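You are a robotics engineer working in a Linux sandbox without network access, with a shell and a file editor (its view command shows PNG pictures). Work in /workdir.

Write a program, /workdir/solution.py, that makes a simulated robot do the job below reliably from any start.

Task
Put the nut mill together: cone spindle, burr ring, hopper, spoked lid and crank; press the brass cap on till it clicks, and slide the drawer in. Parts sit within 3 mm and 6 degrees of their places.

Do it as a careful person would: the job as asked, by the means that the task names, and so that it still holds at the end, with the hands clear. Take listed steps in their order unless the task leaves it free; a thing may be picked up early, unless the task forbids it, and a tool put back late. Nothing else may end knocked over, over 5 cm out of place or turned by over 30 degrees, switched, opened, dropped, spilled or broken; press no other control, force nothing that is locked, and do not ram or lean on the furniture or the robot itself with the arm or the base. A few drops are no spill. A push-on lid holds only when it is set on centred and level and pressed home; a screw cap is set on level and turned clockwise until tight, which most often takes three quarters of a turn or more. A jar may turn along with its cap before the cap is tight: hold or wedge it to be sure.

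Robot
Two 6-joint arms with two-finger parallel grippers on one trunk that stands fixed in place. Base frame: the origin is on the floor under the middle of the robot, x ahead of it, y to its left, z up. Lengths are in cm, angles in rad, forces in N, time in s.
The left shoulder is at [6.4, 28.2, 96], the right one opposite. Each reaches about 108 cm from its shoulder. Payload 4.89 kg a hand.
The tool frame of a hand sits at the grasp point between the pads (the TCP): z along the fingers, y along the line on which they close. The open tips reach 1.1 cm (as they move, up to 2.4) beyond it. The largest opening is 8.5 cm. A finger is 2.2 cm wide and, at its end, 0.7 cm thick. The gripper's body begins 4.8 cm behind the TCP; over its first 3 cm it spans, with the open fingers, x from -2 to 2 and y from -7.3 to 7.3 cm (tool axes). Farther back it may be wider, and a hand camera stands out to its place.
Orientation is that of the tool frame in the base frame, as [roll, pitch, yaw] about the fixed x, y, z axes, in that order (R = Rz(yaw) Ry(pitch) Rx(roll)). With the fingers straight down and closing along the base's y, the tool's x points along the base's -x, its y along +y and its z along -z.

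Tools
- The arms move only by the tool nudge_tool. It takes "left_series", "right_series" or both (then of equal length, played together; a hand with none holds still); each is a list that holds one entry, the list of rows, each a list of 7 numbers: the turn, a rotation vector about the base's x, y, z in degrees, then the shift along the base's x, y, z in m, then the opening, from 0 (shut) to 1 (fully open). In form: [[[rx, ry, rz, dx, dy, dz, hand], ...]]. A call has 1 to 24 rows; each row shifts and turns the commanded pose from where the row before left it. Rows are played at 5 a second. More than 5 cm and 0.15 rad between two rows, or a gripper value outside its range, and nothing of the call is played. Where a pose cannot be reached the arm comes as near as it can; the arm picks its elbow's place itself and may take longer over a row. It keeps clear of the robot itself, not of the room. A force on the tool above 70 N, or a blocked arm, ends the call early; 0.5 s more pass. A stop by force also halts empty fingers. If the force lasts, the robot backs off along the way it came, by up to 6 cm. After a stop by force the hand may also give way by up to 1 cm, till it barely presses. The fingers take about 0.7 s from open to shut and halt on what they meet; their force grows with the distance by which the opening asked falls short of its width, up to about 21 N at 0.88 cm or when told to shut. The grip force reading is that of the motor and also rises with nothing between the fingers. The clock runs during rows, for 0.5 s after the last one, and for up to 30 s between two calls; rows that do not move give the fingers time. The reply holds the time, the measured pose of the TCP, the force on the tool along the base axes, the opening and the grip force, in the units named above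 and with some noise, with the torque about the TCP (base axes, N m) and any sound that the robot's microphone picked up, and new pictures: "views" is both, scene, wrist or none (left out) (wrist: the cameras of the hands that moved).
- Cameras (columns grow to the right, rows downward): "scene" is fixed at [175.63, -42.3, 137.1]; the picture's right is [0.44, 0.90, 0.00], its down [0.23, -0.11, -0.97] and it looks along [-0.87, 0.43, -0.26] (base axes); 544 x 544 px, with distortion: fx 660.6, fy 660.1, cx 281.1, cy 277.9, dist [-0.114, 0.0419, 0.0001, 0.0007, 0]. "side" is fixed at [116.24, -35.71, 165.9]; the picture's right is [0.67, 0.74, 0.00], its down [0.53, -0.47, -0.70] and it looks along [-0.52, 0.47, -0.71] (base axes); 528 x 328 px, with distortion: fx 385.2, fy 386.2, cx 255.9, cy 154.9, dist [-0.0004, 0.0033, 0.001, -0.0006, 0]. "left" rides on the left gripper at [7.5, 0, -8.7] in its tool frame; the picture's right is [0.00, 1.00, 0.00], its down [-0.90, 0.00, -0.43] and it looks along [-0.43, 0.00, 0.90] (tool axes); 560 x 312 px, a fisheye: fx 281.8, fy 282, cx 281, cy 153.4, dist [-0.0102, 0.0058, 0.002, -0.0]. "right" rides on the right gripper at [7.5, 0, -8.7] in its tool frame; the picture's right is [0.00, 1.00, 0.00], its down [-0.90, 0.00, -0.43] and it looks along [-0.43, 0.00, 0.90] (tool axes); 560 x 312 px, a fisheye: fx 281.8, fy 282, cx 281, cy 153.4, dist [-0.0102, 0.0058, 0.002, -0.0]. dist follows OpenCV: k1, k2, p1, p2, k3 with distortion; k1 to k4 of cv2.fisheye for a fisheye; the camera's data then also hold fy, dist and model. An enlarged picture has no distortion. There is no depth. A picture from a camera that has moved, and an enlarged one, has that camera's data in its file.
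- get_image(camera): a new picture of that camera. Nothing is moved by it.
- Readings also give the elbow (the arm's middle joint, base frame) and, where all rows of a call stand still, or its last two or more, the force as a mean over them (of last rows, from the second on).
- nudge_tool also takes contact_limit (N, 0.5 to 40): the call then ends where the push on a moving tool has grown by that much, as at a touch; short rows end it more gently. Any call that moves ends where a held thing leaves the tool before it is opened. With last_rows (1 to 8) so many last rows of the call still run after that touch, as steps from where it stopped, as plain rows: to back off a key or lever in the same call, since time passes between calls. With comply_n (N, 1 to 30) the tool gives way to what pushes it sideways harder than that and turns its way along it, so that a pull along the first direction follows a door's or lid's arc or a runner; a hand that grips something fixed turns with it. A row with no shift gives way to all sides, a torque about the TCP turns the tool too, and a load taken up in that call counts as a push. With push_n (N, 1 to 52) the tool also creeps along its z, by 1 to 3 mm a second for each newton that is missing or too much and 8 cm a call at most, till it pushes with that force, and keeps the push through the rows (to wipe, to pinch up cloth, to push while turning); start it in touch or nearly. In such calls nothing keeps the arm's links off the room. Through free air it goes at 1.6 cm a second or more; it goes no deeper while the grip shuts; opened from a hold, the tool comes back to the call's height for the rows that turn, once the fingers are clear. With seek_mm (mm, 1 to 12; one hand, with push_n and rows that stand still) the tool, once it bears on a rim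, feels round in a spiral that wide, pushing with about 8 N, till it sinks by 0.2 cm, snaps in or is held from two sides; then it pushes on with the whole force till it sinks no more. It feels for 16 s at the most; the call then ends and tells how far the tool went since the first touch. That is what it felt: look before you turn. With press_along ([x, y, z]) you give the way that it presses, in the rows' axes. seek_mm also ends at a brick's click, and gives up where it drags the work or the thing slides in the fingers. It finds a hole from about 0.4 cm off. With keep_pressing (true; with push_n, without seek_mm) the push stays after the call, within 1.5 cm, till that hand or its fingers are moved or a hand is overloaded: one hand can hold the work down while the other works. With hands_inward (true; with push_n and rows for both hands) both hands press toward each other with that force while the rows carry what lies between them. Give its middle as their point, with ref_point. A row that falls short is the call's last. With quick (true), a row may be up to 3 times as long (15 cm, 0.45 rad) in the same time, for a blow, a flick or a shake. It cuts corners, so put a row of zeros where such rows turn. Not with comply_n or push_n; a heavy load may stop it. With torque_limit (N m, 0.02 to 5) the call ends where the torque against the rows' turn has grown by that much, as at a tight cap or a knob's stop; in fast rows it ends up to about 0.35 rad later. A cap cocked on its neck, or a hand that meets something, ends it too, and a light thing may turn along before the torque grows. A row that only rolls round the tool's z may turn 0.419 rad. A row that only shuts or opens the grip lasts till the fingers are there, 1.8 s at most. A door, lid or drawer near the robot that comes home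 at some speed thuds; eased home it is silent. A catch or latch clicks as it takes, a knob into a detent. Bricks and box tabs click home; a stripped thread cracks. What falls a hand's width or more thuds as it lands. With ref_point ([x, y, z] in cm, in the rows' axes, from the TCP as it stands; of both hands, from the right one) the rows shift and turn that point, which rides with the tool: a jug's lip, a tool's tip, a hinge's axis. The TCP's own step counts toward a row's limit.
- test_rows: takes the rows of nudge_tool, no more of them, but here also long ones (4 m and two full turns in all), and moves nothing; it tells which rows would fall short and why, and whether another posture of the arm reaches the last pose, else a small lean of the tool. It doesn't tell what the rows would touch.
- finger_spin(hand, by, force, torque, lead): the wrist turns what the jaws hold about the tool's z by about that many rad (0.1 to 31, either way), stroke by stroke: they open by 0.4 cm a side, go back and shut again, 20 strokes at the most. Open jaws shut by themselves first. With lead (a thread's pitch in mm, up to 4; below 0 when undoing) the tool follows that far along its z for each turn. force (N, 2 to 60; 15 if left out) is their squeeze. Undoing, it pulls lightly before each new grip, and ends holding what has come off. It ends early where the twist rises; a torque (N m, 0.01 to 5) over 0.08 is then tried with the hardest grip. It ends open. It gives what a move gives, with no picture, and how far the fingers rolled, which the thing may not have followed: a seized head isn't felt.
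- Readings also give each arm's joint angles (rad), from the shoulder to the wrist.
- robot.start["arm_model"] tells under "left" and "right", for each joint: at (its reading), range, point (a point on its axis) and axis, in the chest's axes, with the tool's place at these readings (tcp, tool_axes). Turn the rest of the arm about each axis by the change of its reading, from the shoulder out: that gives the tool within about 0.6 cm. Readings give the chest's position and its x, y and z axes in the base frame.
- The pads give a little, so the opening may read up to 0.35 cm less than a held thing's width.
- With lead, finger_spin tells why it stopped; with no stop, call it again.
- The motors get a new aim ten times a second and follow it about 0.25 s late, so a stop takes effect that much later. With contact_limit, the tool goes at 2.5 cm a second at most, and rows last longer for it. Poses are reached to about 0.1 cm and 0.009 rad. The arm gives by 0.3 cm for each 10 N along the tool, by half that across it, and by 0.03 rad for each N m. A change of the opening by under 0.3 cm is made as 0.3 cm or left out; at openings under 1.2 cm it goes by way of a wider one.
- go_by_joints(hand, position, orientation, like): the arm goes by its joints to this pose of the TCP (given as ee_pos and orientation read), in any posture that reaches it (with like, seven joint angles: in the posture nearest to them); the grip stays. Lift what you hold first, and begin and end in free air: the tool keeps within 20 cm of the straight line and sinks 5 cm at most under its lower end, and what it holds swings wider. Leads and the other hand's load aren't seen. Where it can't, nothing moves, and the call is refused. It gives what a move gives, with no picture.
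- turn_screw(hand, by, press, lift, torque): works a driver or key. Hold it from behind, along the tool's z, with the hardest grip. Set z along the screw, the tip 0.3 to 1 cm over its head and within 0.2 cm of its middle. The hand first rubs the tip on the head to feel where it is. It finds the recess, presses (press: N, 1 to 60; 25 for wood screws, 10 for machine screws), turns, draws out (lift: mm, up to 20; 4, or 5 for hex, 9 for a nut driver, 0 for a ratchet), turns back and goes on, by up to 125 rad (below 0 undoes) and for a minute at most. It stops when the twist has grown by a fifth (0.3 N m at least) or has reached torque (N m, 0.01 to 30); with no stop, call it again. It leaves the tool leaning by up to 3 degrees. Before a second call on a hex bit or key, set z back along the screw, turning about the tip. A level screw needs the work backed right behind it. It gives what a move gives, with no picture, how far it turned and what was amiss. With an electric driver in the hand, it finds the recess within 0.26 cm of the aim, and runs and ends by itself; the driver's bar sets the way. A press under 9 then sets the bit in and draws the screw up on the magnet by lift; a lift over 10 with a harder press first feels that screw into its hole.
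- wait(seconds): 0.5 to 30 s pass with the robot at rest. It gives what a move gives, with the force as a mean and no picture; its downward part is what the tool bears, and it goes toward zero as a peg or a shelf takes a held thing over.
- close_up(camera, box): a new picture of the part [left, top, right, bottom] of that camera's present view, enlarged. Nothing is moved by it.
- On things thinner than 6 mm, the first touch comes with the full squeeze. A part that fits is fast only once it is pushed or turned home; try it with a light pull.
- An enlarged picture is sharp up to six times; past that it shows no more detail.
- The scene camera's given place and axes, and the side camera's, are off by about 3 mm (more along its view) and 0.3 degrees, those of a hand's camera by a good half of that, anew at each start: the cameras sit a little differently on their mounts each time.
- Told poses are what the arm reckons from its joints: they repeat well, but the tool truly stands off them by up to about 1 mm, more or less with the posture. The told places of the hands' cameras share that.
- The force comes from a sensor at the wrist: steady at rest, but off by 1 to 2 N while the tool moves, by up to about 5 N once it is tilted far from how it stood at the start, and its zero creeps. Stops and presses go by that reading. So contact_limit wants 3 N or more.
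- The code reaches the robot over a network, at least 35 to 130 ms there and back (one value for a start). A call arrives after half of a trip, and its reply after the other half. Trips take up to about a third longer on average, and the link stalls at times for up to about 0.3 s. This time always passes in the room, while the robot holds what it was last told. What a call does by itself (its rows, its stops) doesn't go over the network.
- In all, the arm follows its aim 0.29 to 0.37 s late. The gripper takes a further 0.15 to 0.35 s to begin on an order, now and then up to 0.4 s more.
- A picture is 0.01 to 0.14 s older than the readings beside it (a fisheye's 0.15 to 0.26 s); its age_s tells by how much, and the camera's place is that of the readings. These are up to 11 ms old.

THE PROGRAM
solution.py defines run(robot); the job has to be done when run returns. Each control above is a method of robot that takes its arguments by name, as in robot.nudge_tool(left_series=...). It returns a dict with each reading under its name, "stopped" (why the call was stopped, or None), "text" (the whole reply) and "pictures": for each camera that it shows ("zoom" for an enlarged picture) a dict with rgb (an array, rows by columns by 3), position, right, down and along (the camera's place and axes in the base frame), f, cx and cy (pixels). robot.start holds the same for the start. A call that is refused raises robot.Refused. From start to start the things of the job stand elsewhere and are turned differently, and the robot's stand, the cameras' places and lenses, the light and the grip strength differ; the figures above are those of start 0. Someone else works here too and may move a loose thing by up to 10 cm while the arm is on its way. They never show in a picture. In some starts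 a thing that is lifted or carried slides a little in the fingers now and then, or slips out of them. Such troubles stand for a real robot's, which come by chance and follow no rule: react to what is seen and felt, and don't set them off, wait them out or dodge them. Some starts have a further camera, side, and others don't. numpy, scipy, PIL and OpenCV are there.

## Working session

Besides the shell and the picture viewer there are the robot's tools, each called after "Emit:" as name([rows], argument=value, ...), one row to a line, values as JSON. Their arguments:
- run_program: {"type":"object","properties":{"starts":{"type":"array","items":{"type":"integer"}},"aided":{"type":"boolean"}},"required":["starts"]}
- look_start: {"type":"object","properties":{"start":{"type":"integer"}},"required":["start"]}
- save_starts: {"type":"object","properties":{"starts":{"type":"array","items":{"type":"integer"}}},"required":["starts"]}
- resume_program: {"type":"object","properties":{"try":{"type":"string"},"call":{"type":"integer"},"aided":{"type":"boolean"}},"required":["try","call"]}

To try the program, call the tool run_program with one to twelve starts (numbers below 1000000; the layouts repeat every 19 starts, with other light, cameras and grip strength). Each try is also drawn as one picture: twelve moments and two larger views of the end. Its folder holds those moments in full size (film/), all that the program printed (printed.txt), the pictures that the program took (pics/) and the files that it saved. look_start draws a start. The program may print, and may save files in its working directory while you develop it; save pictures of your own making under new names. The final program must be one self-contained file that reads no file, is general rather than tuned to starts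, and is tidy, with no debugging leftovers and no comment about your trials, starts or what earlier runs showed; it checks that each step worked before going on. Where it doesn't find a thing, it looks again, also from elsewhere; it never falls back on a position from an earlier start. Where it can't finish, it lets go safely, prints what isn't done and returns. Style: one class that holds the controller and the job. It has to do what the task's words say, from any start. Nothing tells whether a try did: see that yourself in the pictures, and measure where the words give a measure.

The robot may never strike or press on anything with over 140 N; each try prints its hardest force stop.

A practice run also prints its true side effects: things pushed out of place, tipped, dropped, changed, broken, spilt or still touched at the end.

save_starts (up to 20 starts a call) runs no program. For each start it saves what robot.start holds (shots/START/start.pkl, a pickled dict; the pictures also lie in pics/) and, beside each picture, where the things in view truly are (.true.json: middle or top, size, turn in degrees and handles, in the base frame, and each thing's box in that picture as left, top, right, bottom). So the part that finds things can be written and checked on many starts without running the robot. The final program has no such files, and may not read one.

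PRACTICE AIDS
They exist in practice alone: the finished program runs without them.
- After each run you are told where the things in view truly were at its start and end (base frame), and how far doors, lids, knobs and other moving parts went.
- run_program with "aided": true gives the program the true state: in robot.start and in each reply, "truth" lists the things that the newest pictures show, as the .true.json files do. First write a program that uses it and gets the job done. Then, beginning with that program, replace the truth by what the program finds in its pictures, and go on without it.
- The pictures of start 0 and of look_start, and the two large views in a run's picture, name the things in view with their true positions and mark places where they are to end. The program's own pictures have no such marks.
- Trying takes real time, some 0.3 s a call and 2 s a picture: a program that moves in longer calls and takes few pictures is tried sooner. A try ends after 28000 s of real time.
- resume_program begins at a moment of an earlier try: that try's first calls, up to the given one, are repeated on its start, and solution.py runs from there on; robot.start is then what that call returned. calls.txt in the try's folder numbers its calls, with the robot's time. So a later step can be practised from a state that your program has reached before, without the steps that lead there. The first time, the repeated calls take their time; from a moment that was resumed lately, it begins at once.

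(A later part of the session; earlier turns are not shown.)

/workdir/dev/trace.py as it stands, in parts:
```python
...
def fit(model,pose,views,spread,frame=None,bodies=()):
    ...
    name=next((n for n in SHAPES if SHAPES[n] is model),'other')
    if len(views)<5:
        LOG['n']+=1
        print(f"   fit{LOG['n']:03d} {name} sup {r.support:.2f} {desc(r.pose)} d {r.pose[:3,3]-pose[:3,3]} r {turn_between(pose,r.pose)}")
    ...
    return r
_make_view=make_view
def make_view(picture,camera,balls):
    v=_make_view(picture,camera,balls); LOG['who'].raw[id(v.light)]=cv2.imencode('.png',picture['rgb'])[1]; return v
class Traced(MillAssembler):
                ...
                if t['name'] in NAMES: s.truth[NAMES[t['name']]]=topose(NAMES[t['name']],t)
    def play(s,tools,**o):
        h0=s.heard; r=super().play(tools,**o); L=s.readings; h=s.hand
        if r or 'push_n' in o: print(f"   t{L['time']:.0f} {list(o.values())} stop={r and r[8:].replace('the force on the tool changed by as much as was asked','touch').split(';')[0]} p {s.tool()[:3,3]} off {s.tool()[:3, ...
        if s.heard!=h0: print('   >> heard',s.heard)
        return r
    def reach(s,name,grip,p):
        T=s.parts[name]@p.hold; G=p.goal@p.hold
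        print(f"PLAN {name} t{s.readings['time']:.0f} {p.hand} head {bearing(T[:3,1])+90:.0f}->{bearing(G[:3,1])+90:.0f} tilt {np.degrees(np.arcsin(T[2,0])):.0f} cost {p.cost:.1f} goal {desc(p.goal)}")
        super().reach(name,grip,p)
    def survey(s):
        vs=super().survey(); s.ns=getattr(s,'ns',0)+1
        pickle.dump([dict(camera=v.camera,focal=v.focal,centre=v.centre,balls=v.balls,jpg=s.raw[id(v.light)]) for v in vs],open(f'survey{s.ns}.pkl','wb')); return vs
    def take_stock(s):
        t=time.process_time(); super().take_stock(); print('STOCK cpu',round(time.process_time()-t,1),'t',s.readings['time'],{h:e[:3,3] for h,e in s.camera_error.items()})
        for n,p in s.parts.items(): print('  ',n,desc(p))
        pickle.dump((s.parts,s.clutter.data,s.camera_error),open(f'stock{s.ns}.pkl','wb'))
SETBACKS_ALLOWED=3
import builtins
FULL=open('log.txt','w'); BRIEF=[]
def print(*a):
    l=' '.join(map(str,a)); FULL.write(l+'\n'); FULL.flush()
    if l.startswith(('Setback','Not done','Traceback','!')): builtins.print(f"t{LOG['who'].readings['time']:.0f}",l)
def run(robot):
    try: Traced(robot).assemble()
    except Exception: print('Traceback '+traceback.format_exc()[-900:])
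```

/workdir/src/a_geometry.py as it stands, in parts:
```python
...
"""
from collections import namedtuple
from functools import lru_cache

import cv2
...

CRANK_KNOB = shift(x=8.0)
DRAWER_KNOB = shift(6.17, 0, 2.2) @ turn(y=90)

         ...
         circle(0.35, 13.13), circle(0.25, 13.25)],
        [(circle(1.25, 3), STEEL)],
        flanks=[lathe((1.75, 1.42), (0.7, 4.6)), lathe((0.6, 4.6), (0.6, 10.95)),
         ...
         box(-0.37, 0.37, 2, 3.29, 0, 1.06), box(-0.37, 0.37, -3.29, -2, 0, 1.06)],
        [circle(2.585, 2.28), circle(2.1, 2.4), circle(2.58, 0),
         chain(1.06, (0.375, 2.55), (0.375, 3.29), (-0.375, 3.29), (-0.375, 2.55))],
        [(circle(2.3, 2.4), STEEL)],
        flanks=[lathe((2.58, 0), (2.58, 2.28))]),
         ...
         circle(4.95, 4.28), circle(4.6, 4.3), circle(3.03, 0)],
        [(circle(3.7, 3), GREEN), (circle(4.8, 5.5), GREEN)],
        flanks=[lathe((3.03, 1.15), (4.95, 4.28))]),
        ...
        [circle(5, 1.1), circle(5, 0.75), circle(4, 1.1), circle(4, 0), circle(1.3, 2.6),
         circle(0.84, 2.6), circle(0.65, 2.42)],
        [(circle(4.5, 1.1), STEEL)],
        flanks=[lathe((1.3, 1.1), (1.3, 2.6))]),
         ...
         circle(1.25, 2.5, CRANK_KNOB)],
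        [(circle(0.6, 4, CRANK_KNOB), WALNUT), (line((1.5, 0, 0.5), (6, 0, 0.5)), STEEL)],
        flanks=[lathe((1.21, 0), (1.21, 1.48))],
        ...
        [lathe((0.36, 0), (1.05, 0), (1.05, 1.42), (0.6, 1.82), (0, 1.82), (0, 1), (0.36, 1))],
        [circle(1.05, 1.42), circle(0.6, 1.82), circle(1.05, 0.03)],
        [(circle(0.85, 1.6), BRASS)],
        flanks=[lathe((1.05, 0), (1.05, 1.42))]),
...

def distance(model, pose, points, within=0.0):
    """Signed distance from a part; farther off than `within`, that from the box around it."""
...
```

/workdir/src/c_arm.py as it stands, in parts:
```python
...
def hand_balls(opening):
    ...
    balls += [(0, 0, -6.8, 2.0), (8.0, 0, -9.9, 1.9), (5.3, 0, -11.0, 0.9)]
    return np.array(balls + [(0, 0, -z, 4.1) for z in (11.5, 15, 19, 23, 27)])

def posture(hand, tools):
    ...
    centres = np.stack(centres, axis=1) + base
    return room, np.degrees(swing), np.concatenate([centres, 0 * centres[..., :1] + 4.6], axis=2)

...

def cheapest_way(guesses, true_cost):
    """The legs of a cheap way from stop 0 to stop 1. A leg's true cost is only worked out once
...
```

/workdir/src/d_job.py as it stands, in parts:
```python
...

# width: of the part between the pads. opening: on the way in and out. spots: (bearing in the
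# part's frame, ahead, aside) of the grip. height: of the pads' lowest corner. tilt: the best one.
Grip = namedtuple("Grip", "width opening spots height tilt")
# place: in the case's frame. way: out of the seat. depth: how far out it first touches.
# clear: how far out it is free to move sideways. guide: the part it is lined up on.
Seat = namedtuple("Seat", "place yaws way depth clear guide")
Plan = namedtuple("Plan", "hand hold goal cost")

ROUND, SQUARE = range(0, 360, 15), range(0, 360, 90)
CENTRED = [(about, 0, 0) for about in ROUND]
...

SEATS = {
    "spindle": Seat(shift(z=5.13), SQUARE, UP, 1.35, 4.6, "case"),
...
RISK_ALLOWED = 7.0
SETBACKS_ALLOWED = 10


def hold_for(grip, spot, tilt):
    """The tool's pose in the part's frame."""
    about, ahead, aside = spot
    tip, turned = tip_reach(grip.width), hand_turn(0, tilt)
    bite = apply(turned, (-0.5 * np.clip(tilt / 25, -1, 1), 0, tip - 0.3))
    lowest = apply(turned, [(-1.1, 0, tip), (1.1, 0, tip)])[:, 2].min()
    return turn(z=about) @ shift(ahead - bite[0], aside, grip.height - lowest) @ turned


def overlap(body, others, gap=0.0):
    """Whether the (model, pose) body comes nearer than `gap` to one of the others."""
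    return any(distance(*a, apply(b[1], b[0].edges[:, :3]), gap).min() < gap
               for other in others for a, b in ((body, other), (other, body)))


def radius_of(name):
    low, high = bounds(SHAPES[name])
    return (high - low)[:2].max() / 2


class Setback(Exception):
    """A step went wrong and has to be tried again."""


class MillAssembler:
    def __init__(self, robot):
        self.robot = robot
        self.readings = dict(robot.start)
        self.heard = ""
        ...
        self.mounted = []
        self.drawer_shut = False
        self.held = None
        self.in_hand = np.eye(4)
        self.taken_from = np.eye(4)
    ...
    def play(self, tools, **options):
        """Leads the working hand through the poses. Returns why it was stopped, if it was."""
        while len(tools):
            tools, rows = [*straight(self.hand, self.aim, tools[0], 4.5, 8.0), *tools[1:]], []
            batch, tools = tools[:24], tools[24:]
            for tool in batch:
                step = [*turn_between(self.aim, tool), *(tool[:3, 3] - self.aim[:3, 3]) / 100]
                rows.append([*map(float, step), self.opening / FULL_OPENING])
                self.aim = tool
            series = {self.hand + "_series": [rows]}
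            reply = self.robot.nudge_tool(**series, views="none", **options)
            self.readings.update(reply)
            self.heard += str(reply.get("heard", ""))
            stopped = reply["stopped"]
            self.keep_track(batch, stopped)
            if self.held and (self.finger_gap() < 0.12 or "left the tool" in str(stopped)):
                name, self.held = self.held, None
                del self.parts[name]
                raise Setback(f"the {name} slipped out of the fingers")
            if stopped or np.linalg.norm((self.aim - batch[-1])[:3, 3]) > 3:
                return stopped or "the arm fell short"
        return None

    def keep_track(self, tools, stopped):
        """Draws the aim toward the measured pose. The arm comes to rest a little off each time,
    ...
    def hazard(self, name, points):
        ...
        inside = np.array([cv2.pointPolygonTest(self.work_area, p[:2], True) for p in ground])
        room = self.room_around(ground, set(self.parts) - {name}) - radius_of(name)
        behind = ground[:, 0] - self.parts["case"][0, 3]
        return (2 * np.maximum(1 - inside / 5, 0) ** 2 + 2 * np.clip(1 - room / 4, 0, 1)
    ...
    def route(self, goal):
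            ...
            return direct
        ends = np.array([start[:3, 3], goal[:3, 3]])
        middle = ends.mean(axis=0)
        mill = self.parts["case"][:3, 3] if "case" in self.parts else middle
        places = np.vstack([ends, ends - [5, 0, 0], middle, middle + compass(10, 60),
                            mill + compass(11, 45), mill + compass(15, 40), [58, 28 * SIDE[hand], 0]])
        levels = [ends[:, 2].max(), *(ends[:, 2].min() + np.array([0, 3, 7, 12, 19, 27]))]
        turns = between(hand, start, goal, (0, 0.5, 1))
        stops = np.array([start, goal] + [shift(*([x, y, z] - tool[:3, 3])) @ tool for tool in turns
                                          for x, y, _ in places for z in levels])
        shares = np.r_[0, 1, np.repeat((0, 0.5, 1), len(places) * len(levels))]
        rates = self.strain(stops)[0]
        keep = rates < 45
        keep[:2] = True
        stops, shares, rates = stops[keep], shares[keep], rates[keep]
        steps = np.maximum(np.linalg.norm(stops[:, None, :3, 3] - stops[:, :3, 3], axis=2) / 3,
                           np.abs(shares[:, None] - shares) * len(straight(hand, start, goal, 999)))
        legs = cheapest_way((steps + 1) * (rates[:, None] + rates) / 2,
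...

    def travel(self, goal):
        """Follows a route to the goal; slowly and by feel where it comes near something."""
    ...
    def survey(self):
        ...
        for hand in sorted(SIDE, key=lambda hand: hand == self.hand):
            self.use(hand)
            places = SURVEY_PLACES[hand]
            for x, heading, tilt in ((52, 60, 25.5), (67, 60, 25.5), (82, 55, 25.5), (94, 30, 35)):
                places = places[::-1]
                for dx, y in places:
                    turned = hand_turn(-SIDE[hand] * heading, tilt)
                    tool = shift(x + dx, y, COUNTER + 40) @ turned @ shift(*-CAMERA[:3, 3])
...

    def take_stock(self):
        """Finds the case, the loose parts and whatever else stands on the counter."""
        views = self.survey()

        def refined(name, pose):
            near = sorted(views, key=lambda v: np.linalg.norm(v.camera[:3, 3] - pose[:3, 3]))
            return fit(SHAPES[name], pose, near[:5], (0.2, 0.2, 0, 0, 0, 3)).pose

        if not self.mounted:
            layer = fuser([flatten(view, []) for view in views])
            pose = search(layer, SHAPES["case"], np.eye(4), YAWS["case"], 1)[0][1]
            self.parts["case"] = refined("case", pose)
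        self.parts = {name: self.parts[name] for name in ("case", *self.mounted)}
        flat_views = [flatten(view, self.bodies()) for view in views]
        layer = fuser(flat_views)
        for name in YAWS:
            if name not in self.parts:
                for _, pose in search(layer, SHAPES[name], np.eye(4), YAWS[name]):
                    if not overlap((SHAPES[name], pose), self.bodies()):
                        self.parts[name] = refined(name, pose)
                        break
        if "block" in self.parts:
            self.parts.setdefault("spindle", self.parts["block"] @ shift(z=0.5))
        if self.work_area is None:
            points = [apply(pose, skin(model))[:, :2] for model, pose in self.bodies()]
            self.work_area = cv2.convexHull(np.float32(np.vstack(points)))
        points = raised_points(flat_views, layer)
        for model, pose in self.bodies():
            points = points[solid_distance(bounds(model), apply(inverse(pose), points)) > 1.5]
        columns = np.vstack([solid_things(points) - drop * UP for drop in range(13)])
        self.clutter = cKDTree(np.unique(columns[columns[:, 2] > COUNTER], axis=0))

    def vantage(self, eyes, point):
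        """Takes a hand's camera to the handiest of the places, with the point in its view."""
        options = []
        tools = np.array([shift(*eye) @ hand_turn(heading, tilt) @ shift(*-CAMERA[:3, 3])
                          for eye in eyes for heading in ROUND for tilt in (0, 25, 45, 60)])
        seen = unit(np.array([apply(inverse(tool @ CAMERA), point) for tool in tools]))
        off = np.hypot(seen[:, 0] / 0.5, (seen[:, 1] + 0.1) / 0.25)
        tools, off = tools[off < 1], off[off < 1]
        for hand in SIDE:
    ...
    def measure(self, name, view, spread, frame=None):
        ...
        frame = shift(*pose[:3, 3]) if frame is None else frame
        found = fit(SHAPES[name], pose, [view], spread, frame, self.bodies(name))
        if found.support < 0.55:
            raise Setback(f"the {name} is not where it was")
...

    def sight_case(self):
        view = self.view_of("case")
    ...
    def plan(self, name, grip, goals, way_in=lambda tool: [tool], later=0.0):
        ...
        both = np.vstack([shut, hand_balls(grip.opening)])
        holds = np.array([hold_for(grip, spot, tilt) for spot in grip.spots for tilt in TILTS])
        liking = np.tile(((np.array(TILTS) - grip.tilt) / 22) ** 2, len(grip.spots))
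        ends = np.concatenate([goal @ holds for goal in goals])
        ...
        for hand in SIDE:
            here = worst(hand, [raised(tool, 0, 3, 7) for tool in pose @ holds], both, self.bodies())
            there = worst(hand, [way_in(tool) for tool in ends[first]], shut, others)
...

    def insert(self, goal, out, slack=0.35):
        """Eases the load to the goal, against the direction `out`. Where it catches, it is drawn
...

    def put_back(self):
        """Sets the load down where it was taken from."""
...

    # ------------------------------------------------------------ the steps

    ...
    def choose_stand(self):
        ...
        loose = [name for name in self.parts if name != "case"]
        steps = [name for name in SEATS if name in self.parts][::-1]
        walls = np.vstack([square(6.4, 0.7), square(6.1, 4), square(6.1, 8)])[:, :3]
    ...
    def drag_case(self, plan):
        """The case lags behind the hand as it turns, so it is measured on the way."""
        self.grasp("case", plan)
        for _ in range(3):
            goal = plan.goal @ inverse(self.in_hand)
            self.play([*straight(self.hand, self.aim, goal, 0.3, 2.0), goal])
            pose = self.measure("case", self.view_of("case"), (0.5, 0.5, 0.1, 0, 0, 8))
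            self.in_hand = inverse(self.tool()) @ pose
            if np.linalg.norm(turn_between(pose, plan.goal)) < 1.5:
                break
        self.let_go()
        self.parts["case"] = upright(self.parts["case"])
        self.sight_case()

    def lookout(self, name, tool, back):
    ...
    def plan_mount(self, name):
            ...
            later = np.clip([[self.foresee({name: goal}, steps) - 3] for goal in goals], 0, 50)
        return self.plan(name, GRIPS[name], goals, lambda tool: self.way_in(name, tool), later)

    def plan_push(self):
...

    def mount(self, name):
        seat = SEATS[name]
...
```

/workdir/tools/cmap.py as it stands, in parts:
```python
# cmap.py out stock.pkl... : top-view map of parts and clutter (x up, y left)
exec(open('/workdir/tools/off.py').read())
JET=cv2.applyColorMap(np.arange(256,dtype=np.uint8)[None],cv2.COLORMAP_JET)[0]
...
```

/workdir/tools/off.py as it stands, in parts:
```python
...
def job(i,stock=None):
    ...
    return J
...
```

```bash
cd /workdir && python3 - <<'EOF'
exec(open('/workdir/tools/ed.py').read())
cut(D,"        ends = np.array([start[:3, 3], goal[:3, 3]])\n","    def travel(","""        ends = np.array([start[:3, 3], goal[:3, 3]])
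        middle = ends.mean(axis=0)
        mill = self.parts["case"][:3, 3] if "case" in self.parts else middle
        rings = [mill + compass(*ring) for ring in ((4, 120), (11, 45), (16, 40), (22, 36))]
        places = np.vstack([ends, ends - [5, 0, 0], middle, middle + compass(10, 90), *rings])
        levels = [ends[:, 2].max(), *(ends[:, 2].min() + np.array([0, 4, 9, 16, 25]))]
        turns = between(hand, start, goal, (0, 0.5, 1))
        stops = np.array([start, goal] + [shift(*([x, y, z] - tool[:3, 3])) @ tool for tool in turns
                                          for x, y, _ in places for z in levels])
        turned = np.r_[0, 1, np.repeat((0, 0.5, 1), len(places) * len(levels))]
        steps = np.c_[stops[:, :3, 3] / 3, turned * len(straight(hand, start, goal, 999))]
        legs = cheapest_way(steps, self.strain(stops)[0],
                            lambda i, j: self.strain(straight(hand, stops[i], stops[j]))[0].sum())
        return np.concatenate([straight(hand, stops[i], stops[j]) for i, j in legs])

""")
cut(C,"def cheapest_way(",None,'''def cheapest_way(stops, rates, true_cost):
    """The legs of a cheap way from the first of the stops to the second. A leg's cost is guessed
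    from the rates per length at its ends and middle, and worked out once it looks worth taking."""
    fit_ones = np.r_[0, 1, 2 + np.argsort(rates[2:])[:300]]
    places, ends = stops[fit_ones], rates[fit_ones]
    middles = rates[cKDTree(stops).query((places[:, None] + places) / 2)[1]]
    lengths = np.linalg.norm(places[:, None] - places, axis=2) + 1
    costs = lengths * (ends[:, None] + middles + ends) / 3
    known = np.zeros(costs.shape, bool)
    while True:
        before, way = dijkstra(costs, indices=0, return_predecessors=True)[1], [1]
        while way[0] > 0:
            way.insert(0, before[way[0]])
        fresh = [leg for leg in zip(way, way[1:]) if not known[leg]]
        if not fresh:
            return list(zip(fit_ones[way], fit_ones[way[1:]]))
        for i, j in fresh:
            costs[i, j], known[i, j] = true_cost(fit_ones[i], fit_ones[j]) + 1, True
        costs[~known] *= 1.005

''')
sub(C,"[(0, 0, -z, 4.1) for z in (11.5, 15, 19, 23, 27)]","[(0, 0, -z, 4.6) for z in (12, 15, 19, 23, 27)]")
sub(C,"0 * centres[..., :1] + 4.6]","0 * centres[..., :1] + 5.2]")
sub(D,"[raised(tool, 0, 3, 7) for tool in pose @ holds]","[raised(tool, 0, 2, 4.5, 7) for tool in pose @ holds]")
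EOF
timeout 550 python3 -u /tmp/t2.py
```

```text
0 cap t 1.0569749919999998 case [77.53 12.14 90.  ] yaw 124.1 lean 0.0 crank [ 77.53  12.14 106.05] yaw 34.1 lean 0.0
   0 14 [90.82 17.08 98.12] [46.03] -0.6527340295475987 crank 1.3983301828536279 1.765126704870326
   1 14 [ 90.47  18.86 100.37] [47.06] -0.15775771673661865 crank 2.506966582320574 1.817488343873677
   13 14 [ 76.08  10.47 112.39] [49.12] 1.339869561987453 spindle inf 5.499823854524607
1 drawer t 1.5122930890000001 case [80.07 14.19 90.  ] yaw -103.8 lean 0.0 crank [ 80.07  14.19 106.05] yaw 76.2 lean 0.0
   12 24 [64.24 14.4  95.73] [256.18] 2.5143216506861754 case inf 21.748899551472775
   13 24 [63.85 11.77 95.73] [256.18] 2.523256780823812 case inf 20.771825770279406
   10 24 [65.03 19.66 95.73] [256.18] 2.5515846851690682 lid inf 23.43359606489949
6 crank t 0.9110225160000001 case [80.72  2.88 90.  ] yaw 121.0 lean 0.0 crank [78.56 45.25 90.  ] yaw -93.0 lean 0.0
   16 17 [ 78.37   2.21 112.71] [15.98] 1.3594473942031882 spindle inf 6.892747696428486
   15 17 [ 78.54   4.28 112.71] [15.98] 1.3837234717646991 spindle inf 7.793912308983067
   12 17 [ 78.56   9.93 108.99] [15.98] 1.8078679393896304 lid inf 7.576352479580028
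8 drawer t 1.4906306479999998 case [75.71 -3.46 90.  ] yaw -76.4 lean 0.0 crank [ 75.71  -3.46 106.05] yaw 103.6 lean 0.0
   11 27 [59.49 -1.05 98.09] [325.38] 2.1958721451212067 lid inf 15.772884121534403
   10 27 [59.1   1.58 98.5 ] [325.38] 2.2198193741940018 lid inf 15.890688831183127
   17 27 [ 64.8  -16.66  96.87] [325.38] 2.4514759143814686 case inf 11.027135051586052
```

```bash
cd /workdir && python3 - <<'EOF'
exec(open('/workdir/tools/ed.py').read())
# ---- models: undersides and flank paint
sub(A,"from collections import namedtuple\n","from collections import namedtuple\nfrom contextlib import contextmanager\n")
sub(A,"        [(circle(1.25, 3), STEEL)],","        [(circle(1.25, 3), STEEL), (circle(0.55, 8)[::3], STEEL)],")
sub(A,"""circle(2.1, 2.4), circle(2.58, 0),
         chain(1.06, (0.375, 2.55), (0.375, 3.29), (-0.375, 3.29), (-0.375, 2.55))],
        [(circle(2.3, 2.4), STEEL)],""","""circle(2.1, 2.4), circle(2.58, 0), circle(1.85, 0),
         chain(1.06, *LUG), chain(0, *LUG)],
        [(circle(2.3, 2.4), STEEL), (circle(2.53, 1.5), STEEL), (circle(2.2, 0), STEEL)],""")
sub(A,"CRANK_KNOB = shift(x=8.0)\n","LUG = (0.375, 2.55), (0.375, 3.29), (-0.375, 3.29), (-0.375, 2.55)\nCRANK_KNOB = shift(x=8.0)\n")
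sub(A,"[(circle(3.7, 3), GREEN), (circle(4.8, 5.5), GREEN)],","[(circle(3.7, 3), GREEN), (circle(4.8, 5.5), GREEN), (circle(4, 2.7), GREEN)],")
sub(A,"""circle(0.65, 2.42)],
        [(circle(4.5, 1.1), STEEL)],""","""circle(0.65, 2.42), circle(0.65, 0)],
        [(circle(4.5, 1.1), STEEL), (circle(4.2, 0), STEEL)],""")
sub(A,"[(circle(0.6, 4, CRANK_KNOB), WALNUT), (line((1.5, 0, 0.5), (6, 0, 0.5)), STEEL)],","[(circle(0.6, 4, CRANK_KNOB), WALNUT), (circle(1.2, 2.5, CRANK_KNOB), WALNUT),\n         (line((1.5, 0, 0.5), (6, 0, 0.5)), STEEL), (circle(1.16, 0.8)[::2], STEEL)],")
sub(A,"""circle(1.05, 0.03)],
        [(circle(0.85, 1.6), BRASS)],""","""circle(1.05, 0.03), circle(0.5, 0)],
        [(circle(0.85, 1.6), BRASS), (circle(1, 0.7), BRASS), (circle(0.8, 0), BRASS)],""")
sub(A,"def distance(model, pose, points","""def middle_of(model):
    return np.mean(bounds(model), axis=0)


def radius_of(model):
    low, high = bounds(model)
    return (high - low).max() / 2


def laid(model, turned):
    \"\"\"The pose of a part that is turned so and rests on the ground with its middle over the origin.\"\"\"
    x, y, _ = apply(turned, middle_of(model))
    return shift(-x, -y, -apply(turned, skin(model))[:, 2].min()) @ turned


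def distance(model, pose, points""")

cut(D,"# width: of the part between the pads.","# place: in the case's frame.","""# width: of the part between the pads. opening: on the way in and out. spots: (bearing in the
# part's frame, ahead, aside) of the grip. height: of the pads' lowest corner. tilts: the cost of
# each tilt of the hand. frame: in which all this is given.
Grip = namedtuple("Grip", "width opening spots height tilts frame", defaults=[np.eye(4)])
""")
cut(D,"ROUND, SQUARE = range","SEATS = {",'''
def tilts_near(best):
    return {tilt: ((tilt - best) / 22) ** 2 for tilt in (-25, -12, 0, 12, 25, 35, 45, 60)}


def flipped(height):
    return shift(z=height) @ turn(y=180)


ROUND, SQUARE = range(0, 360, 15), range(0, 360, 90)
CENTRED = [(about, 0, 0) for about in ROUND]
CLEAR_OF_LUGS = [(about, 0, 0) for about in ROUND if 40 < about % 180 < 140]
GRIPS = {
    "case": Grip(3.5, 5.3, [(a, 0, s) for a in (90, 270) for s in (-4.35, 4.35)], 7.5, tilts_near(0)),
    "spindle": Grip(1.2, 3.6, CENTRED, 8.3, tilts_near(25)),
    "ring": Grip(5.15, 7.0, CLEAR_OF_LUGS, 1.35, tilts_near(35)),
    "hopper": Grip(0.35, 2.2, [(a, 0, s) for a in ROUND for s in (-4.78, 4.78)], 4.45, tilts_near(0)),
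    "lid": Grip(2.6, 4.4, CENTRED, 1.3, tilts_near(25)),
    "crank": Grip(2.4, 4.0, [(a, 0, 0) for a in ROUND if 40 < a < 320], 0.6, tilts_near(25)),
    "cap": Grip(2.1, 3.8, CENTRED, 0.25, tilts_near(25)),
    "drawer": Grip(7.2, 8.5, [(a, s * x, 0) for a, s in ((0, 1), (180, -1))
                              for x in (2.0, 2.8, 3.6)], 1.0, tilts_near(25)),
}
ASTRIDE_KNOB = Grip(3.2, 3.2, [(0, 8.4, 0), (180, -8.4, 0)], 1.2, tilts_near(35))
ON_THE_CAP = Grip(0.0, 0.0, CENTRED, 2.2, tilts_near(0))

# A part that has fallen is turned upright, by way of its side if it is upside down.
STEEP = {tilt: (abs(tilt) / 65) ** 4 for tilt in (-90, -65, -55, -45, -30, 0, 30, 45, 55, 65, 90)}
LYING_SPINDLE = Grip(1.2, 3.6, CENTRED, 5.0, {45: 0.5, 55: 0.0, 65: 0.5, 75: 2.0})
FROM_BELOW = {
    "ring": Grip(5.15, 7.0, CLEAR_OF_LUGS, 0.3, STEEP, flipped(2.4)),
    "hopper": Grip(6.06, 7.8, CENTRED, 4.3, STEEP, flipped(5.5)),
    "cap": Grip(2.1, 3.8, CENTRED, 0.2, STEEP, flipped(1.82)),
}
ON_ITS_SIDE = {
    "spindle": [turn(y=96.8)], "hopper": [turn(y=66)], "cap": [turn(y=90)],
    "ring": [turn(y=90) @ turn(z=roll) for roll in (0, -35, 35)],
    "crank": [turn(z=90) @ turn(x=80), turn(z=-90) @ turn(x=-80)],
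}

''')
sub(D,"SETBACKS_ALLOWED = 10","SETBACKS_ALLOWED = 12")
cut(D,"def hold_for(","def overlap(",'''def hold_for(grip, spot, tilt):
    """The tool's pose in the part's frame."""
    about, ahead, aside = spot
    tip, turned = tip_reach(grip.width), hand_turn(0, tilt)
    bite = apply(turned, (np.interp(tilt, (-60, -40, -25, 25, 40, 60), (0, 1, 1, -1, -1, 0)) / 2,
                          0, tip - 0.3))
    lowest = apply(turned, [(-1.1, 0, tip), (1.1, 0, tip)])[:, 2].min()
    return grip.frame @ turn(z=about) @ shift(ahead - bite[0], aside, grip.height - lowest) @ turned


def holds_on(grip, pose):
    """All holds of a grip, each drawn up a little if a fingertip would meet the counter."""
    holds = np.array([hold_for(grip, spot, tilt) for spot in grip.spots for tilt in grip.tilts])
    tips = [(x, y * (grip.width / 2 + 0.7), tip_reach(grip.width), 0) for x in (-1.1, 1.1) for y in (-1, 1)]
    lowest = carried(pose @ holds, np.array(tips))[..., 2].min(axis=1)
    holds[:, :3, 3] += np.outer(np.clip(COUNTER + 0.12 - lowest, 0, 0.5), pose[2, :3])
    return holds


def rests(name):
    """The ways in which a part can lie, each with the yaws that tell apart how it is turned."""
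    ways = [(turn(), YAWS[name])] if name in YAWS else []
    ways += [(turn(y=180), YAWS[name])] if name in FROM_BELOW else []
    ways += [(turned, range(0, 360, 6)) for turned in ON_ITS_SIDE.get(name, [])]
    return [(laid(SHAPES[name], turned), yaws) for turned, yaws in ways]


''')
cut(D,"def radius_of(name):","class Setback(","")
sub(D,"- radius_of(name)\n","- radius_of(SHAPES[name])\n")
sub(D,"""        self.drawer_shut = False
        self.held = None
""","""        self.fallen = set()
        self.drawer_shut = False
        self.held = None
        self.grip = None
""")
cut(D,"        while len(tools):\n            tools, rows =","    def keep_track(",'''        while len(tools):
            tools = [*straight(self.hand, self.aim, tools[0], 4.5, 8.0), *tools[1:]]
            batch, tools = tools[:24], tools[24:]
            rows = [[*turn_between(a, b), *(b - a)[:3, 3] / 100, self.opening / FULL_OPENING]
                    for a, b in zip([self.aim, *batch], batch)]
            series = {self.hand + "_series": [np.array(rows).tolist()]}
            reply = self.robot.nudge_tool(**series, views="none", **options)
            self.readings.update(reply)
            self.heard += str(reply.get("heard", ""))
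            self.aim, stopped = batch[-1], reply["stopped"]
            self.keep_track(batch, stopped)
            if self.held and (self.finger_gap() < 0.12 or "left the tool" in str(stopped)):
                name, self.held = self.held, None
                self.fallen.add(name)
                del self.parts[name]
                raise Setback(f"the {name} slipped out of the fingers")
            if stopped or np.linalg.norm((self.aim - batch[-1])[:3, 3]) > 3:
                return stopped or "the arm fell short"
        return None

''')
cut(D,"    def take_stock(self):","    def vantage(",'''    def take_stock(self):
        """Finds the case, the loose parts and whatever else stands on the counter."""
        views = self.survey()

        def refined(name, pose):
            near = sorted(views, key=lambda v: np.linalg.norm(v.camera[:3, 3] - pose[:3, 3]))
            return fit(SHAPES[name], pose, near[:5], (0.2, 0.2, 0, 0, 0, 3), None, self.bodies(name))

        layer = fuser([flatten(view, []) for view in views])
        case = search(layer, SHAPES["case"], np.eye(4), YAWS["case"], 1)[0][1]
        if self.mounted:
            before = self.parts["case"]
            case = case @ turn(z=90 * round(bearing((inverse(case) @ before)[:3, 0]) / 90))
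        self.parts = {name: case @ inverse(before) @ self.parts[name] for name in self.mounted}
        self.parts["case"] = case
        self.shift_mill(refined("case", case).pose @ inverse(case))

        flat_views = [flatten(view, self.bodies()) for view in views]
        layer = fuser(flat_views)
        for name in YAWS:
            if name not in self.parts and name not in self.fallen:
                for _, pose in search(layer, SHAPES[name], np.eye(4), YAWS[name]):
                    found = refined(name, pose)
                    if found.support > 0.45 and not overlap((SHAPES[name], pose), self.bodies()):
                        self.parts[name] = found.pose
                        break
        if "block" in self.parts and "spindle" not in self.fallen:
            self.parts.setdefault("spindle", self.parts["block"] @ shift(z=0.5))
        if self.work_area is None:
            points = [apply(pose, skin(model))[:, :2] for model, pose in self.bodies()]
            self.work_area = cv2.convexHull(np.float32(np.vstack(points)))
        points = raised_points(flat_views, layer)
        self.map_clutter(points)
        for name in SEATS:
            if name not in self.parts:
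                self.find_fallen(name, layer)
                self.map_clutter(points)

    def map_clutter(self, points):
        """What stands up from the counter and is not a known part is taken to be solid."""
        for model, pose in self.bodies():
            points = points[solid_distance(bounds(model), apply(inverse(pose), points)) > 1.5]
        columns = np.vstack([solid_things(points) - drop * UP for drop in range(13)])
        self.clutter = cKDTree(np.unique(columns[columns[:, 2] > COUNTER], axis=0))

    def find_fallen(self, name, layer):
        """Looks closely at the places where the part seems likeliest to lie, in any way."""
        model, tried = SHAPES[name], []
        leads = [lead for rest, yaws in rests(name) for lead in search(layer, model, rest, yaws, 3)]
        for _, pose in sorted(leads, key=lambda lead: -lead[0]):
            place = apply(pose, middle_of(model))
            if len(tried) < 4 and all(np.linalg.norm((place - other)[:2]) > 2 for other in tried):
                tried.append(place)
                if self.examine(name, pose):
                    return
        raise Setback(f"the {name} is not to be seen")

    def examine(self, name, guess):
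        """Tells from several sides whether the part lies about there, and how."""
        model, others, views = SHAPES[name], self.bodies(name), []
        self.parts[name], place = guess, apply(guess, middle_of(model))
        eyes = np.vstack([place + compass(r, 30) + 18 * UP for r in (7, 12)])
        eyes = eyes[[unhidden(place[None], eye, others)[0] for eye in eyes]]
        while len(eyes) and len(views) < 3:
            self.vantage(eyes, place)
            views.append(self.zoom(place + compass(radius_of(model) + 1.5, 45)))
            eyes = eyes[np.linalg.norm(eyes - views[-1].camera[:3, 3], axis=1) > 9]
        del self.parts[name]

        def fitted(pose, spread):
            frame = shift(*apply(pose, middle_of(model))) @ turn(z=bearing(pose[:3, 2]))
            found = fit(model, pose, views, spread, frame, others)
            paint = paint_likeness(model, found.pose, views, others) or 0.0
            return Fit(found.pose, found.support * (0.6 + 0.4 * paint))

        seeds = [shift(*place[:2], COUNTER) @ turn(z=yaw) @ rest for rest, yaws in rests(name)
                 for yaw in yaws[::max(1, len(yaws) // 12)]]
        rough = [fitted(seed, (0.6, 0.6, 0.05, 0, 0, 8)) for seed in seeds if views]
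        rough.sort(key=lambda found: -found.support)
        best = max((fitted(found.pose, (0.1, 0.1, 0.1, 6, 4, 3)) for found in rough[:5]),
                   key=lambda found: found.support, default=Fit(guess, 0.0))
        if best.support > 0.5:
            self.parts[name] = best.pose
        return name in self.parts

''')
sub(D,"""        self.use(hand)
        self.travel(tool)

""","""        self.use(hand)
        self.travel(tool)
        if self.opening < FULL_OPENING:
            self.set_fingers(FULL_OPENING)

""")
cut(D,"        found = fit(SHAPES[name], pose, [view], spread, frame, self.bodies(name))\n","    def sight_case(",'''        model, others = SHAPES[name], self.bodies(name)
        found = fit(model, pose, [view], spread, frame, others)
        if found.support < 0.7:
            wider = fit(model, pose, [view], 3 * np.array(spread), frame, others)
            found = wider if wider.support > found.support + 0.08 else found
        if found.support < 0.55:
            raise Setback(f"the {name} is not where it was")
        return found.pose

    def shift_mill(self, motion):
        self.parts.update({part: motion @ self.parts[part] for part in ("case", *self.mounted)})

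    def sight_mill(self, name, view, spread, frame=None):
        """Measures a part of the mill. The rest of it is taken to be off by as much."""
        pose = self.measure(name, view, spread, frame)
        motion = pose @ inverse(self.parts[name])
        if name != "case":
            point = (pose if frame is None else frame)[:3, 3]
            motion = shift(*apply(motion, point) - point)
        self.shift_mill(motion)
        self.parts[name] = pose

''')
cut(D,"        holds = np.array([hold_for(grip, spot, tilt) for spot in grip.spots for tilt in TILTS])\n","    def insert(",'''        all_holds = holds_on(grip, pose)
        liking = np.tile(list(grip.tilts.values()), len(grip.spots))

        def worst(hand, ways, balls, bodies):
            return self.risk(hand, np.concatenate(ways), balls, bodies).reshape(len(ways), -1).max(1)

        options = [(np.inf, Plan(self.hand, grip, np.eye(4), goals[0], np.inf))]
        for hand in SIDE:
            downs = [raised(tool, 0, 2, 4.5, 7) for tool in pose @ all_holds]
            here = worst(hand, downs, both, self.bodies()) + liking
            holds, here = all_holds[np.isfinite(here)], here[np.isfinite(here)]
            if not len(holds):
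                continue
            ends = np.concatenate([goal @ holds for goal in goals])
            _, first, same = np.unique(np.round(ends * 50), True, True, axis=0)
            there = worst(hand, [way_in(tool) for tool in ends[first]], shut, others)
            there += worst(hand, [raised(tool, 0, 3, 7) for tool in ends[first]], both, others)
            cost = there[same].reshape(len(goals), -1) + here + later
            swing = winding(hand, ends).reshape(cost.shape) - winding(hand, pose @ holds)
            way = (ends.reshape(*cost.shape, 4, 4) - pose @ holds) @ [0, 0, -20, 1]
            effort = cost + np.abs(swing) / 150 + np.linalg.norm(way[..., :2], axis=2) / 40
            i, j = np.unravel_index(effort.argmin(), cost.shape)
            options.append((effort[i, j], Plan(hand, grip, holds[j], goals[i], cost[i, j])))
        return min(options, key=lambda option: option[0])[1]

    def reach(self, name, plan):
        """Looks closely at the part and comes down around it."""
        if np.isinf(plan.cost):
            raise Setback(f"no hand can take the {name} to its place")
        self.use(plan.hand)
        self.set_fingers(plan.grip.opening)
        self.travel(shift(z=7) @ self.parts[name] @ plan.hold)
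        self.parts[name] = self.measure(name, self.view_of(name), (0.3, 0.3, 0.05, 0, 0, 3))
        for height in (3, 1.5, 0):
            self.ease(shift(z=height) @ self.parts[name] @ plan.hold)
        self.parts[name] = self.measure(name, self.view_of(name), (0.1, 0.1, 0.05, 0, 0, 1))
        self.ease(self.parts[name] @ plan.hold)

    def grasp(self, name, plan):
        self.reach(name, plan)
        self.grip = plan.grip
        self.set_fingers(0.0)
        if abs(self.finger_gap() - self.grip.width) > min(0.5, 0.7 * self.grip.width):
            self.set_fingers(self.grip.opening)
            raise Setback(f"the fingers missed the {name}")
        self.held, self.taken_from = name, self.parts[name]
        self.in_hand = inverse(self.tool()) @ self.taken_from

    def pick_up(self, name, plan):
        """A part that is on the spindle is drawn off it."""
        self.grasp(name, plan)
        x, y, z = (inverse(self.parts["case"] @ SEATS[name].place) @ self.taken_from)[:3, 3]
        on_mill = np.hypot(x, y) < 6 and name != "drawer"
        self.move(shift(z=max(SEATS[name].clear - z, 3) if on_mill else 3) @ self.aim, 0.8)
        self.measure_load()

    def measure_load(self):
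        """The part may have shifted in the fingers."""
        self.parts[self.held] = self.tool() @ self.in_hand
        bite = self.tool() @ shift(z=tip_reach(self.finger_gap()) - 0.8)
        pose = self.measure(self.held, self.view_of(self.held), (0.2, 0.06, 0.2, 1, 3, 1.5), bite)
        self.in_hand = inverse(self.tool()) @ pose

    def let_go(self):
        name, self.held = self.held, None
        self.parts[name] = self.tool() @ self.in_hand
        self.set_fingers(self.grip.opening)
        self.ease(shift(z=7) @ self.aim)

''')
sub(D,'Plan = namedtuple("Plan", "hand hold goal cost")','Plan = namedtuple("Plan", "hand grip hold goal cost")')
cut(D,"    def put_back(self):","    # ------------------------------------------------------------ the steps",'''    def put_down(self, goal):
        """Brings the load over the goal, and lowers it until it stands on something."""
        self.travel(shift(z=3) @ goal @ inverse(self.in_hand))
        with self.noting_setbacks():
            self.measure_load()
        if self.held:
            self.move(shift(z=2.5) @ goal @ inverse(self.in_hand), 0.5)
            self.feel(shift(z=-2) @ goal @ inverse(self.in_hand), 0.15)
            self.let_go()

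    def plan_relay(self, name):
        """A plan to set a part down on a free spot: upright, or else on its side with its top
        toward the robot, from where it can be turned upright next."""
        model, pose = SHAPES[name], self.parts[name]
        spots = self.parts["case"][:3, 3] + np.vstack([compass(r, 20) for r in (13, 17, 22, 28)])
        cost = self.hazard(name, spots) + np.linalg.norm(spots - pose[:3, 3], axis=1) / 40
        spots = [shift(x, y, COUNTER) for x, y, _ in spots[np.argsort(cost)[:3]]]
        ways = [] if name == "spindle" else [(turn(z=yaw), 0) for yaw in ROUND]
        if lean(pose) > 30:
            ways += [(turn(z=yaw) @ side, 6 + abs(yaw - 180) / 45) for yaw in range(90, 271, 30)
                     for side in ON_ITS_SIDE.get(name, [])]
            if name != "crank" and lean(pose) < 135:
                ways += [(turn(z=yaw - bearing(pose[:3, 2])) @ shift(*-pose[:3, 3]) @ pose,
                          5 + abs(yaw - 180) / 45) for yaw in range(120, 241, 30)]
        grip = LYING_SPINDLE if name == "spindle" else GRIPS[name]
        grip = grip._replace(tilts=STEEP, spots=CENTRED if name == "ring" else grip.spots)
        if lean(pose) > 135:
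            grip = FROM_BELOW[name]
        goals = [spot @ laid(model, turned) for spot in spots for turned, _ in ways]
        return self.plan(name, grip, goals, later=np.array([[c] for _ in spots for _, c in ways]))

    def relay(self, name, plan):
        self.pick_up(name, plan)
        self.put_down(plan.goal)
        if name not in self.parts or not self.examine(name, self.parts[name]):
            raise Setback(f"the {name} did not stay where it was put")

''')
sub(D,"""        return self.plan(name, GRIPS[name], goals, lambda tool: self.way_in(name, tool), later)
""","""        grip = LYING_SPINDLE if name == "spindle" and lean(self.parts[name]) > 30 else GRIPS[name]
        return self.plan(name, grip, goals, lambda tool: self.way_in(name, tool), later)
""")
sub(D,"""        steps = [name for name in SEATS if name in self.parts][::-1]""","""        steps = [name for name in SEATS if name not in self.fallen][::-1]""")
cut(D,"        self.grasp(\"case\", plan)\n","        self.parts[\"case\"] = upright(",'''        self.grasp("case", plan)
        with self.noting_setbacks():
            for _ in range(3):
                goal = plan.goal @ inverse(self.in_hand)
                self.play([*straight(self.hand, self.aim, goal, 0.3, 2.0), goal])
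                pose = self.measure("case", self.view_of("case"), (0.5, 0.5, 0.1, 0, 0, 8))
                self.in_hand = inverse(self.tool()) @ pose
                if np.linalg.norm(turn_between(pose, plan.goal)) < 1.5:
                    break
        self.held = "case"
        self.let_go()
''')
cut(D,"    def mount(self, name):","def run(robot):",'''    def make_ready(self, name):
        """The plan to mount a part, which is first set down anew if it lies badly."""
        for _ in range(4):
            plan = self.plan_mount(name)
            lying = lean(self.parts[name]) > 30
            if name == "spindle" and not lying:
                break
            if plan.cost <= RISK_ALLOWED and (name == "spindle" or not lying):
                break
            other = self.plan_relay(name)
            if other.cost + 3 > plan.cost and not lying:
                break
            self.relay(name, other)
        else:
            raise Setback(f"the {name} cannot be turned upright")
        return plan

    def mount(self, name):
        """Takes the part, lines it up with its seat, eases it in and lets go."""
        seat, plan = SEATS[name], self.make_ready(name)
        self.pick_up(name, plan)
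        self.travel(self.best_lookout(name, plan.goal @ inverse(self.in_hand)))
        self.measure_load()
        self.sight_seat(name)
        goal = min(self.goals(name), key=lambda goal: np.linalg.norm(turn_between(goal, plan.goal)))
        out = self.parts["case"][:3, :3] @ seat.way
        self.heard = ""
        try:
            for height in (seat.clear, seat.depth + 0.7, seat.depth + 0.4):
                self.ease(shift(*out * height) @ goal @ inverse(self.in_hand))
            if not self.insert(goal, out, 2.0 if name == "drawer" else 0.35):
                raise Setback(f"the {name} does not go in")
        except Setback:
            if self.held:
                self.feel(shift(*out * seat.clear) @ goal @ inverse(self.in_hand), 0.5, 10)
            raise
        if name == "cap":
            self.press()
        self.fallen.discard(name)
        self.let_go()

    def clicked(self):
        return "snap" in self.heard or "click" in self.heard

    def press(self):
        for force in (10, 15, 22, 30):
            if not self.clicked():
                self.play([self.aim] * 8, push_n=force, press_along=[0, 0, -1])
        self.move(shift(z=0.25) @ self.aim, 0.1)

    def press_cap_home(self):
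        """Presses on the cap's top with the shut fingers."""
        self.reach("cap", self.plan("cap", ON_THE_CAP, [self.parts["cap"]]))
        self.feel(shift(z=-1.5) @ self.aim)
        self.press()
        self.ease(shift(z=7) @ self.aim)

    def off_place(self, name, place, spread):
        """Looks at a part of the mill, and gives its pose relative to that place in the case."""
        self.sight_case()
        frame = shift(*self.parts[name][:3, 3]) @ turn(z=bearing(self.parts["case"][:3, 0]))
        self.parts[name] = self.measure(name, self.view_of(name), spread, frame)
        return inverse(self.parts["case"] @ place) @ self.parts[name]

    def seated(self, name):
        spread = (0.15, 0.15, 0.12, 1.5, 1.5, 18 if name == "spindle" else 2)
        off = self.off_place(name, SEATS[name].place, spread)
        return np.linalg.norm(off[:2, 3]) < 0.4 and abs(off[2, 3]) < 0.3 and lean(off) < 8

    def install(self, name):
        """Mounts a part until it is seen to sit in its place."""
        for _ in range(3):
            self.mount(name)
            if name == "cap" and not self.clicked():
                self.press_cap_home()
            if name == "drawer" or name == "cap" and self.clicked() or self.seated(name):
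                self.mounted.append(name)
                return
        raise Setback(f"the {name} does not sit in its place")

    def shut_drawer(self):
        """Pushes on the drawer's front, with a fingertip on either side of its knob."""
        for force in (6, 10, 15):
            self.reach("drawer", self.plan_push())
            home, out = self.parts["case"] @ DRAWER_HOME, self.parts["case"][:3, 0]
            left = (self.parts["drawer"] - home)[:3, 3] @ out
            self.feel(shift(*out * -(left + 2.2)) @ self.aim, 0.12, force)
            self.parts["drawer"] = home
            self.move(shift(*out * 1.5) @ self.aim, 0.5)
            self.ease(shift(z=7) @ self.aim)
            if self.off_place("drawer", DRAWER_HOME, (0.5, 0.05, 0.02, 0, 0, 0.5))[0, 3] < 0.2:
                self.drawer_shut = True
                return
        raise Setback("the drawer does not shut")

    def work(self):
        """Takes stock and does the steps that are left."""
        self.take_stock()
        if not self.mounted:
            self.find_front()
            for _ in range(3):
                plan = self.choose_stand()
                if plan is None:
                    break
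                self.drag_case(plan)
        for name in SEATS:
            if name not in self.mounted:
                self.install(name)
        self.shut_drawer()

    def recover(self):
        """Puts the load back where it was taken from, or draws the empty hand up."""
        if self.held:
            self.fallen.add(self.held)
            self.put_down(self.taken_from)
        else:
            self.feel(shift(z=5) @ self.aim, 0.5, 10)

    @contextmanager
    def noting_setbacks(self):
        try:
            yield
        except (Setback, self.robot.Refused) as setback:
            print(f"Setback: {setback}.")

    def assemble(self):
        for _ in range(SETBACKS_ALLOWED):
            with self.noting_setbacks():
                self.work()
                break
            for _ in range(3):
                with self.noting_setbacks():
                    self.recover()
                    break
        with self.noting_setbacks():
            self.park()
        if not self.drawer_shut:
            left = [f"mounting the {name}" for name in SEATS if name not in self.mounted]
            print("Not done:", ", ".join(left + ["shutting the drawer"]))


''')
sub(D,"""        self.heard += str(reply""","""        self.heard += str(reply""") if 0 else None
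T='/workdir/dev/trace.py'
cut(T,"    def play(s,tools,**o):","    def survey(s):",'''    def play(s,tools,**o):
        h0=s.heard; held=s.held
        try: r=super().play(tools,**o)
        except Setback:
            p=s.tool()@s.in_hand; print(f"!SLIP {held} at {desc(p)} case {s.parts['case'][:2,3] if 'case' in s.parts else ''} heard {s.heard[len(h0):]}"); raise
        L=s.readings; h=s.hand
        if r or 'push_n' in o: print(f"   t{L['time']:.0f} {list(o.values())} stop={r and r[8:].replace('the force on the tool changed by as much as was asked','touch').split(';')[0]} p {s.tool()[:3,3]} off {s.tool()[:3,3]-tools[-1][:3,3]} F {L[h+'_contact_force']} T {L[h+'_wrist_torque']} op {L[h+'_opening']}")
        if s.heard!=h0: print('   >> heard',s.heard)
        return r
    def route(s,goal):
        r=super().route(goal); c,g=s.strain(r)
        if g.min()<0.6: print(f"   ROUTE gap {g.min():.1f} at row {g.argmin()}/{len(r)} held {s.held}")
        return r
    def reach(s,name,p):
        T=s.parts[name]@p.hold; G=p.goal@p.hold
        print(f"PLAN {name} t{s.readings['time']:.0f} {p.hand} head {bearing(T[:3,1])+90:.0f}->{bearing(G[:3,1])+90:.0f} tilt {np.degrees(np.arcsin(T[2,0])):.0f}->{np.degrees(np.arcsin(G[2,0])):.0f} cost {p.cost:.1f} goal {desc(p.goal)}")
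        super().reach(name,p)
    def off_place(s,name,place,spread):
        o=super().off_place(name,place,spread); print('SEAT',name,o[:3,3],round(lean(o),1)); return o
    def examine(s,name,guess):
        LOG['mute']=[]; r=super().examine(name,guess); got=LOG.pop('mute')
        if got:
            s.ne=getattr(s,'ne',0)+1; pickle.dump(dict(name=name,guess=guess,parts=dict(s.parts),views=pack(got[0])),open(f'exam{s.ne}.pkl','wb'))
        print('EXAM',getattr(s,'ne',0),name,'guess',desc(guess),'->',r and desc(s.parts[name])); return r
''')
cut(T,"    if len(views)<5:\n","        LOG['n']+=1","    if 'mute' in LOG: LOG['mute'].append(views)\n    elif len(views)<5:\n")
sub(T,"_make_view=make_view\n","def pack(vs): return [dict(camera=v.camera,focal=v.focal,centre=v.centre,balls=v.balls,jpg=LOG['who'].raw[id(v.light)]) for v in vs]\n_make_view=make_view\n")
sub(T,"t=time.process_time(); super().take_stock(); print(","t=time.process_time()\n        try: super().take_stock()\n        finally: s.after_stock(t)\n    def after_stock(s,t):\n        print(")
sub(T,"(s.parts,s.clutter.data,s.camera_error)","(s.parts,s.clutter.data,s.camera_error,s.mounted,s.work_area)")
sub(T,"SETBACKS_ALLOWED=3","SETBACKS_ALLOWED=4")
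s=open('/workdir/tools/off.py').read().replace("p,c,e=load(stock)","p,c,e=load(stock)[:3]"); open('/workdir/tools/off.py','w').write(s)
s=open('/workdir/tools/sum.sh').read().replace("PLAN|","PLAN|ROUTE|EXAM|"); open('/workdir/tools/sum.sh','w').write(s)
EOF
./dev.sh; rm -f log.txt; cat > /tmp/t3.py <<'EOF'
exec(open('/workdir/tools/restock.py').read().split("if __name__")[0])
_f=fit
def fit(m,p,v,*a):
    r=_f(m,p,v,*a); print('  ',next(n for n in SHAPES if SHAPES[n] is m),round(r.support,2),r.pose[:2,3],end=';'); return r
for i in (0,1,6,8):
    J=job(i); J.parts={}; vs=views_of(f'/workdir/runs/016_start{i}/survey1.pkl'); J.survey=lambda:vs; t=time.process_time(); J.take_stock(); print('\n',i,time.process_time()-t,{n:round(np.linalg.norm((p-truth(i)[n])[:2,3]),2) for n,p in J.parts.items()})
EOF
timeout 500 python3 -u /tmp/t3.py
```

```text
Traceback (most recent call last):
  File "/tmp/t3.py", line 1, in <module>
    exec(open('/workdir/tools/restock.py').read().split("if __name__")[0])
    ~~~~^^^^^^^^^^^^^^^^^^^^^^^^^^^^^^^^^^^^^^^^^^^^^^^^^^^^^^^^^^^^^^^^^^
  File "<string>", line 2
    exec(open('/workdir/tools/cmap.py').read().split("
                                                     ^
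SyntaxError: unterminated string literal (detected at line 2)
```

```bash
cd /workdir && cat > tools/all.py <<'EOF'
# everything for offline work: exec this
exec(open('/workdir/tools/cmap.py').read().split("if __name__")[0])
def unpack(vs): return [make_view(dict(rgb=cv2.imdecode(v['jpg'],1),f=v['focal'],cx=v['centre'][0],cy=v['centre'][1]),v['camera'],v['balls']) for v in vs]
def views_of(f): return unpack(load(f))
EOF
sed -i '1s/.*/exec(open("\/workdir\/tools\/all.py").read())/' /tmp/t3.py; timeout 500 python3 -u /tmp/t3.py
```

```text
   case 0.81 [77.53 12.14];   hopper 0.67 [71.86 -3.  ];   lid 0.88 [ 70.35 -16.39];   drawer 0.94 [72.78 48.77];   crank 0.83 [72.47 25.62];   block 0.66 [71.81 48.84];   block 0.89 [80.75 29.55];   ring 0.82 [ 85.48 -11.15];   cap 0.84 [91.31 15.44];
 0 49.772662841 {'case': np.float64(0.14), 'hopper': np.float64(0.16), 'lid': np.float64(0.19), 'drawer': np.float64(0.21), 'crank': np.float64(0.15), 'block': np.float64(0.16), 'ring': np.float64(0.18), 'cap': np.float64(0.19), 'spindle': np.float64(0.16)}
   case 0.82 [80.07 14.19];   hopper 0.74 [79.71 -3.05];   lid 0.9 [ 73.   -18.07];   drawer 0.92 [73.61 52.16];   crank 0.76 [67.53 28.83];   block 0.85 [82.68 30.76];   ring 0.79 [66.39 18.93];   cap 0.78 [76.49 37.62];
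 1 44.348072439000006 {'case': np.float64(0.13), 'hopper': np.float64(0.05), 'lid': np.float64(0.13), 'drawer': np.float64(0.25), 'crank': np.float64(0.23), 'block': np.float64(0.16), 'ring': np.float64(0.27), 'cap': np.float64(0.18), 'spindle': np.float64(0.16)}
   case 0.87 [82.48  4.65];   hopper 0.67 [ 87.91 -16.16];   lid 0.87 [ 73.47 -19.28];   drawer 0.93 [70.06 25.96];   crank 0.93 [78.56 45.25];   block 0.93 [83.69 23.64];   ring 0.83 [70.26 -4.08];   cap 0.88 [93.    6.82];
 6 40.02239985899999 {'case': np.float64(0.05), 'hopper': np.float64(0.04), 'lid': np.float64(0.03), 'drawer': np.float64(0.12), 'crank': np.float64(0.11), 'block': np.float64(0.06), 'ring': np.float64(0.09), 'cap': np.float64(0.08), 'spindle': np.float64(0.06)}
   case 0.84 [75.71 -3.46];   hopper 0.68 [ 77.83 -21.6 ];   lid 0.86 [ 64.15 -18.21];   drawer 0.72 [64.24 10.73];   crank 0.84 [69.36 21.67];   block 0.82 [80.5  15.64];   ring 0.76 [61.85 -1.35];   cap 0.82 [59.67 34.18];
 8 35.09644095300001 {'case': np.float64(0.14), 'hopper': np.float64(0.2), 'lid': np.float64(0.2), 'drawer': np.float64(0.28), 'crank': np.float64(0.27), 'block': np.float64(0.16), 'ring': np.float64(0.16), 'cap': np.float64(0.22), 'spindle': np.float64(0.16)}
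```

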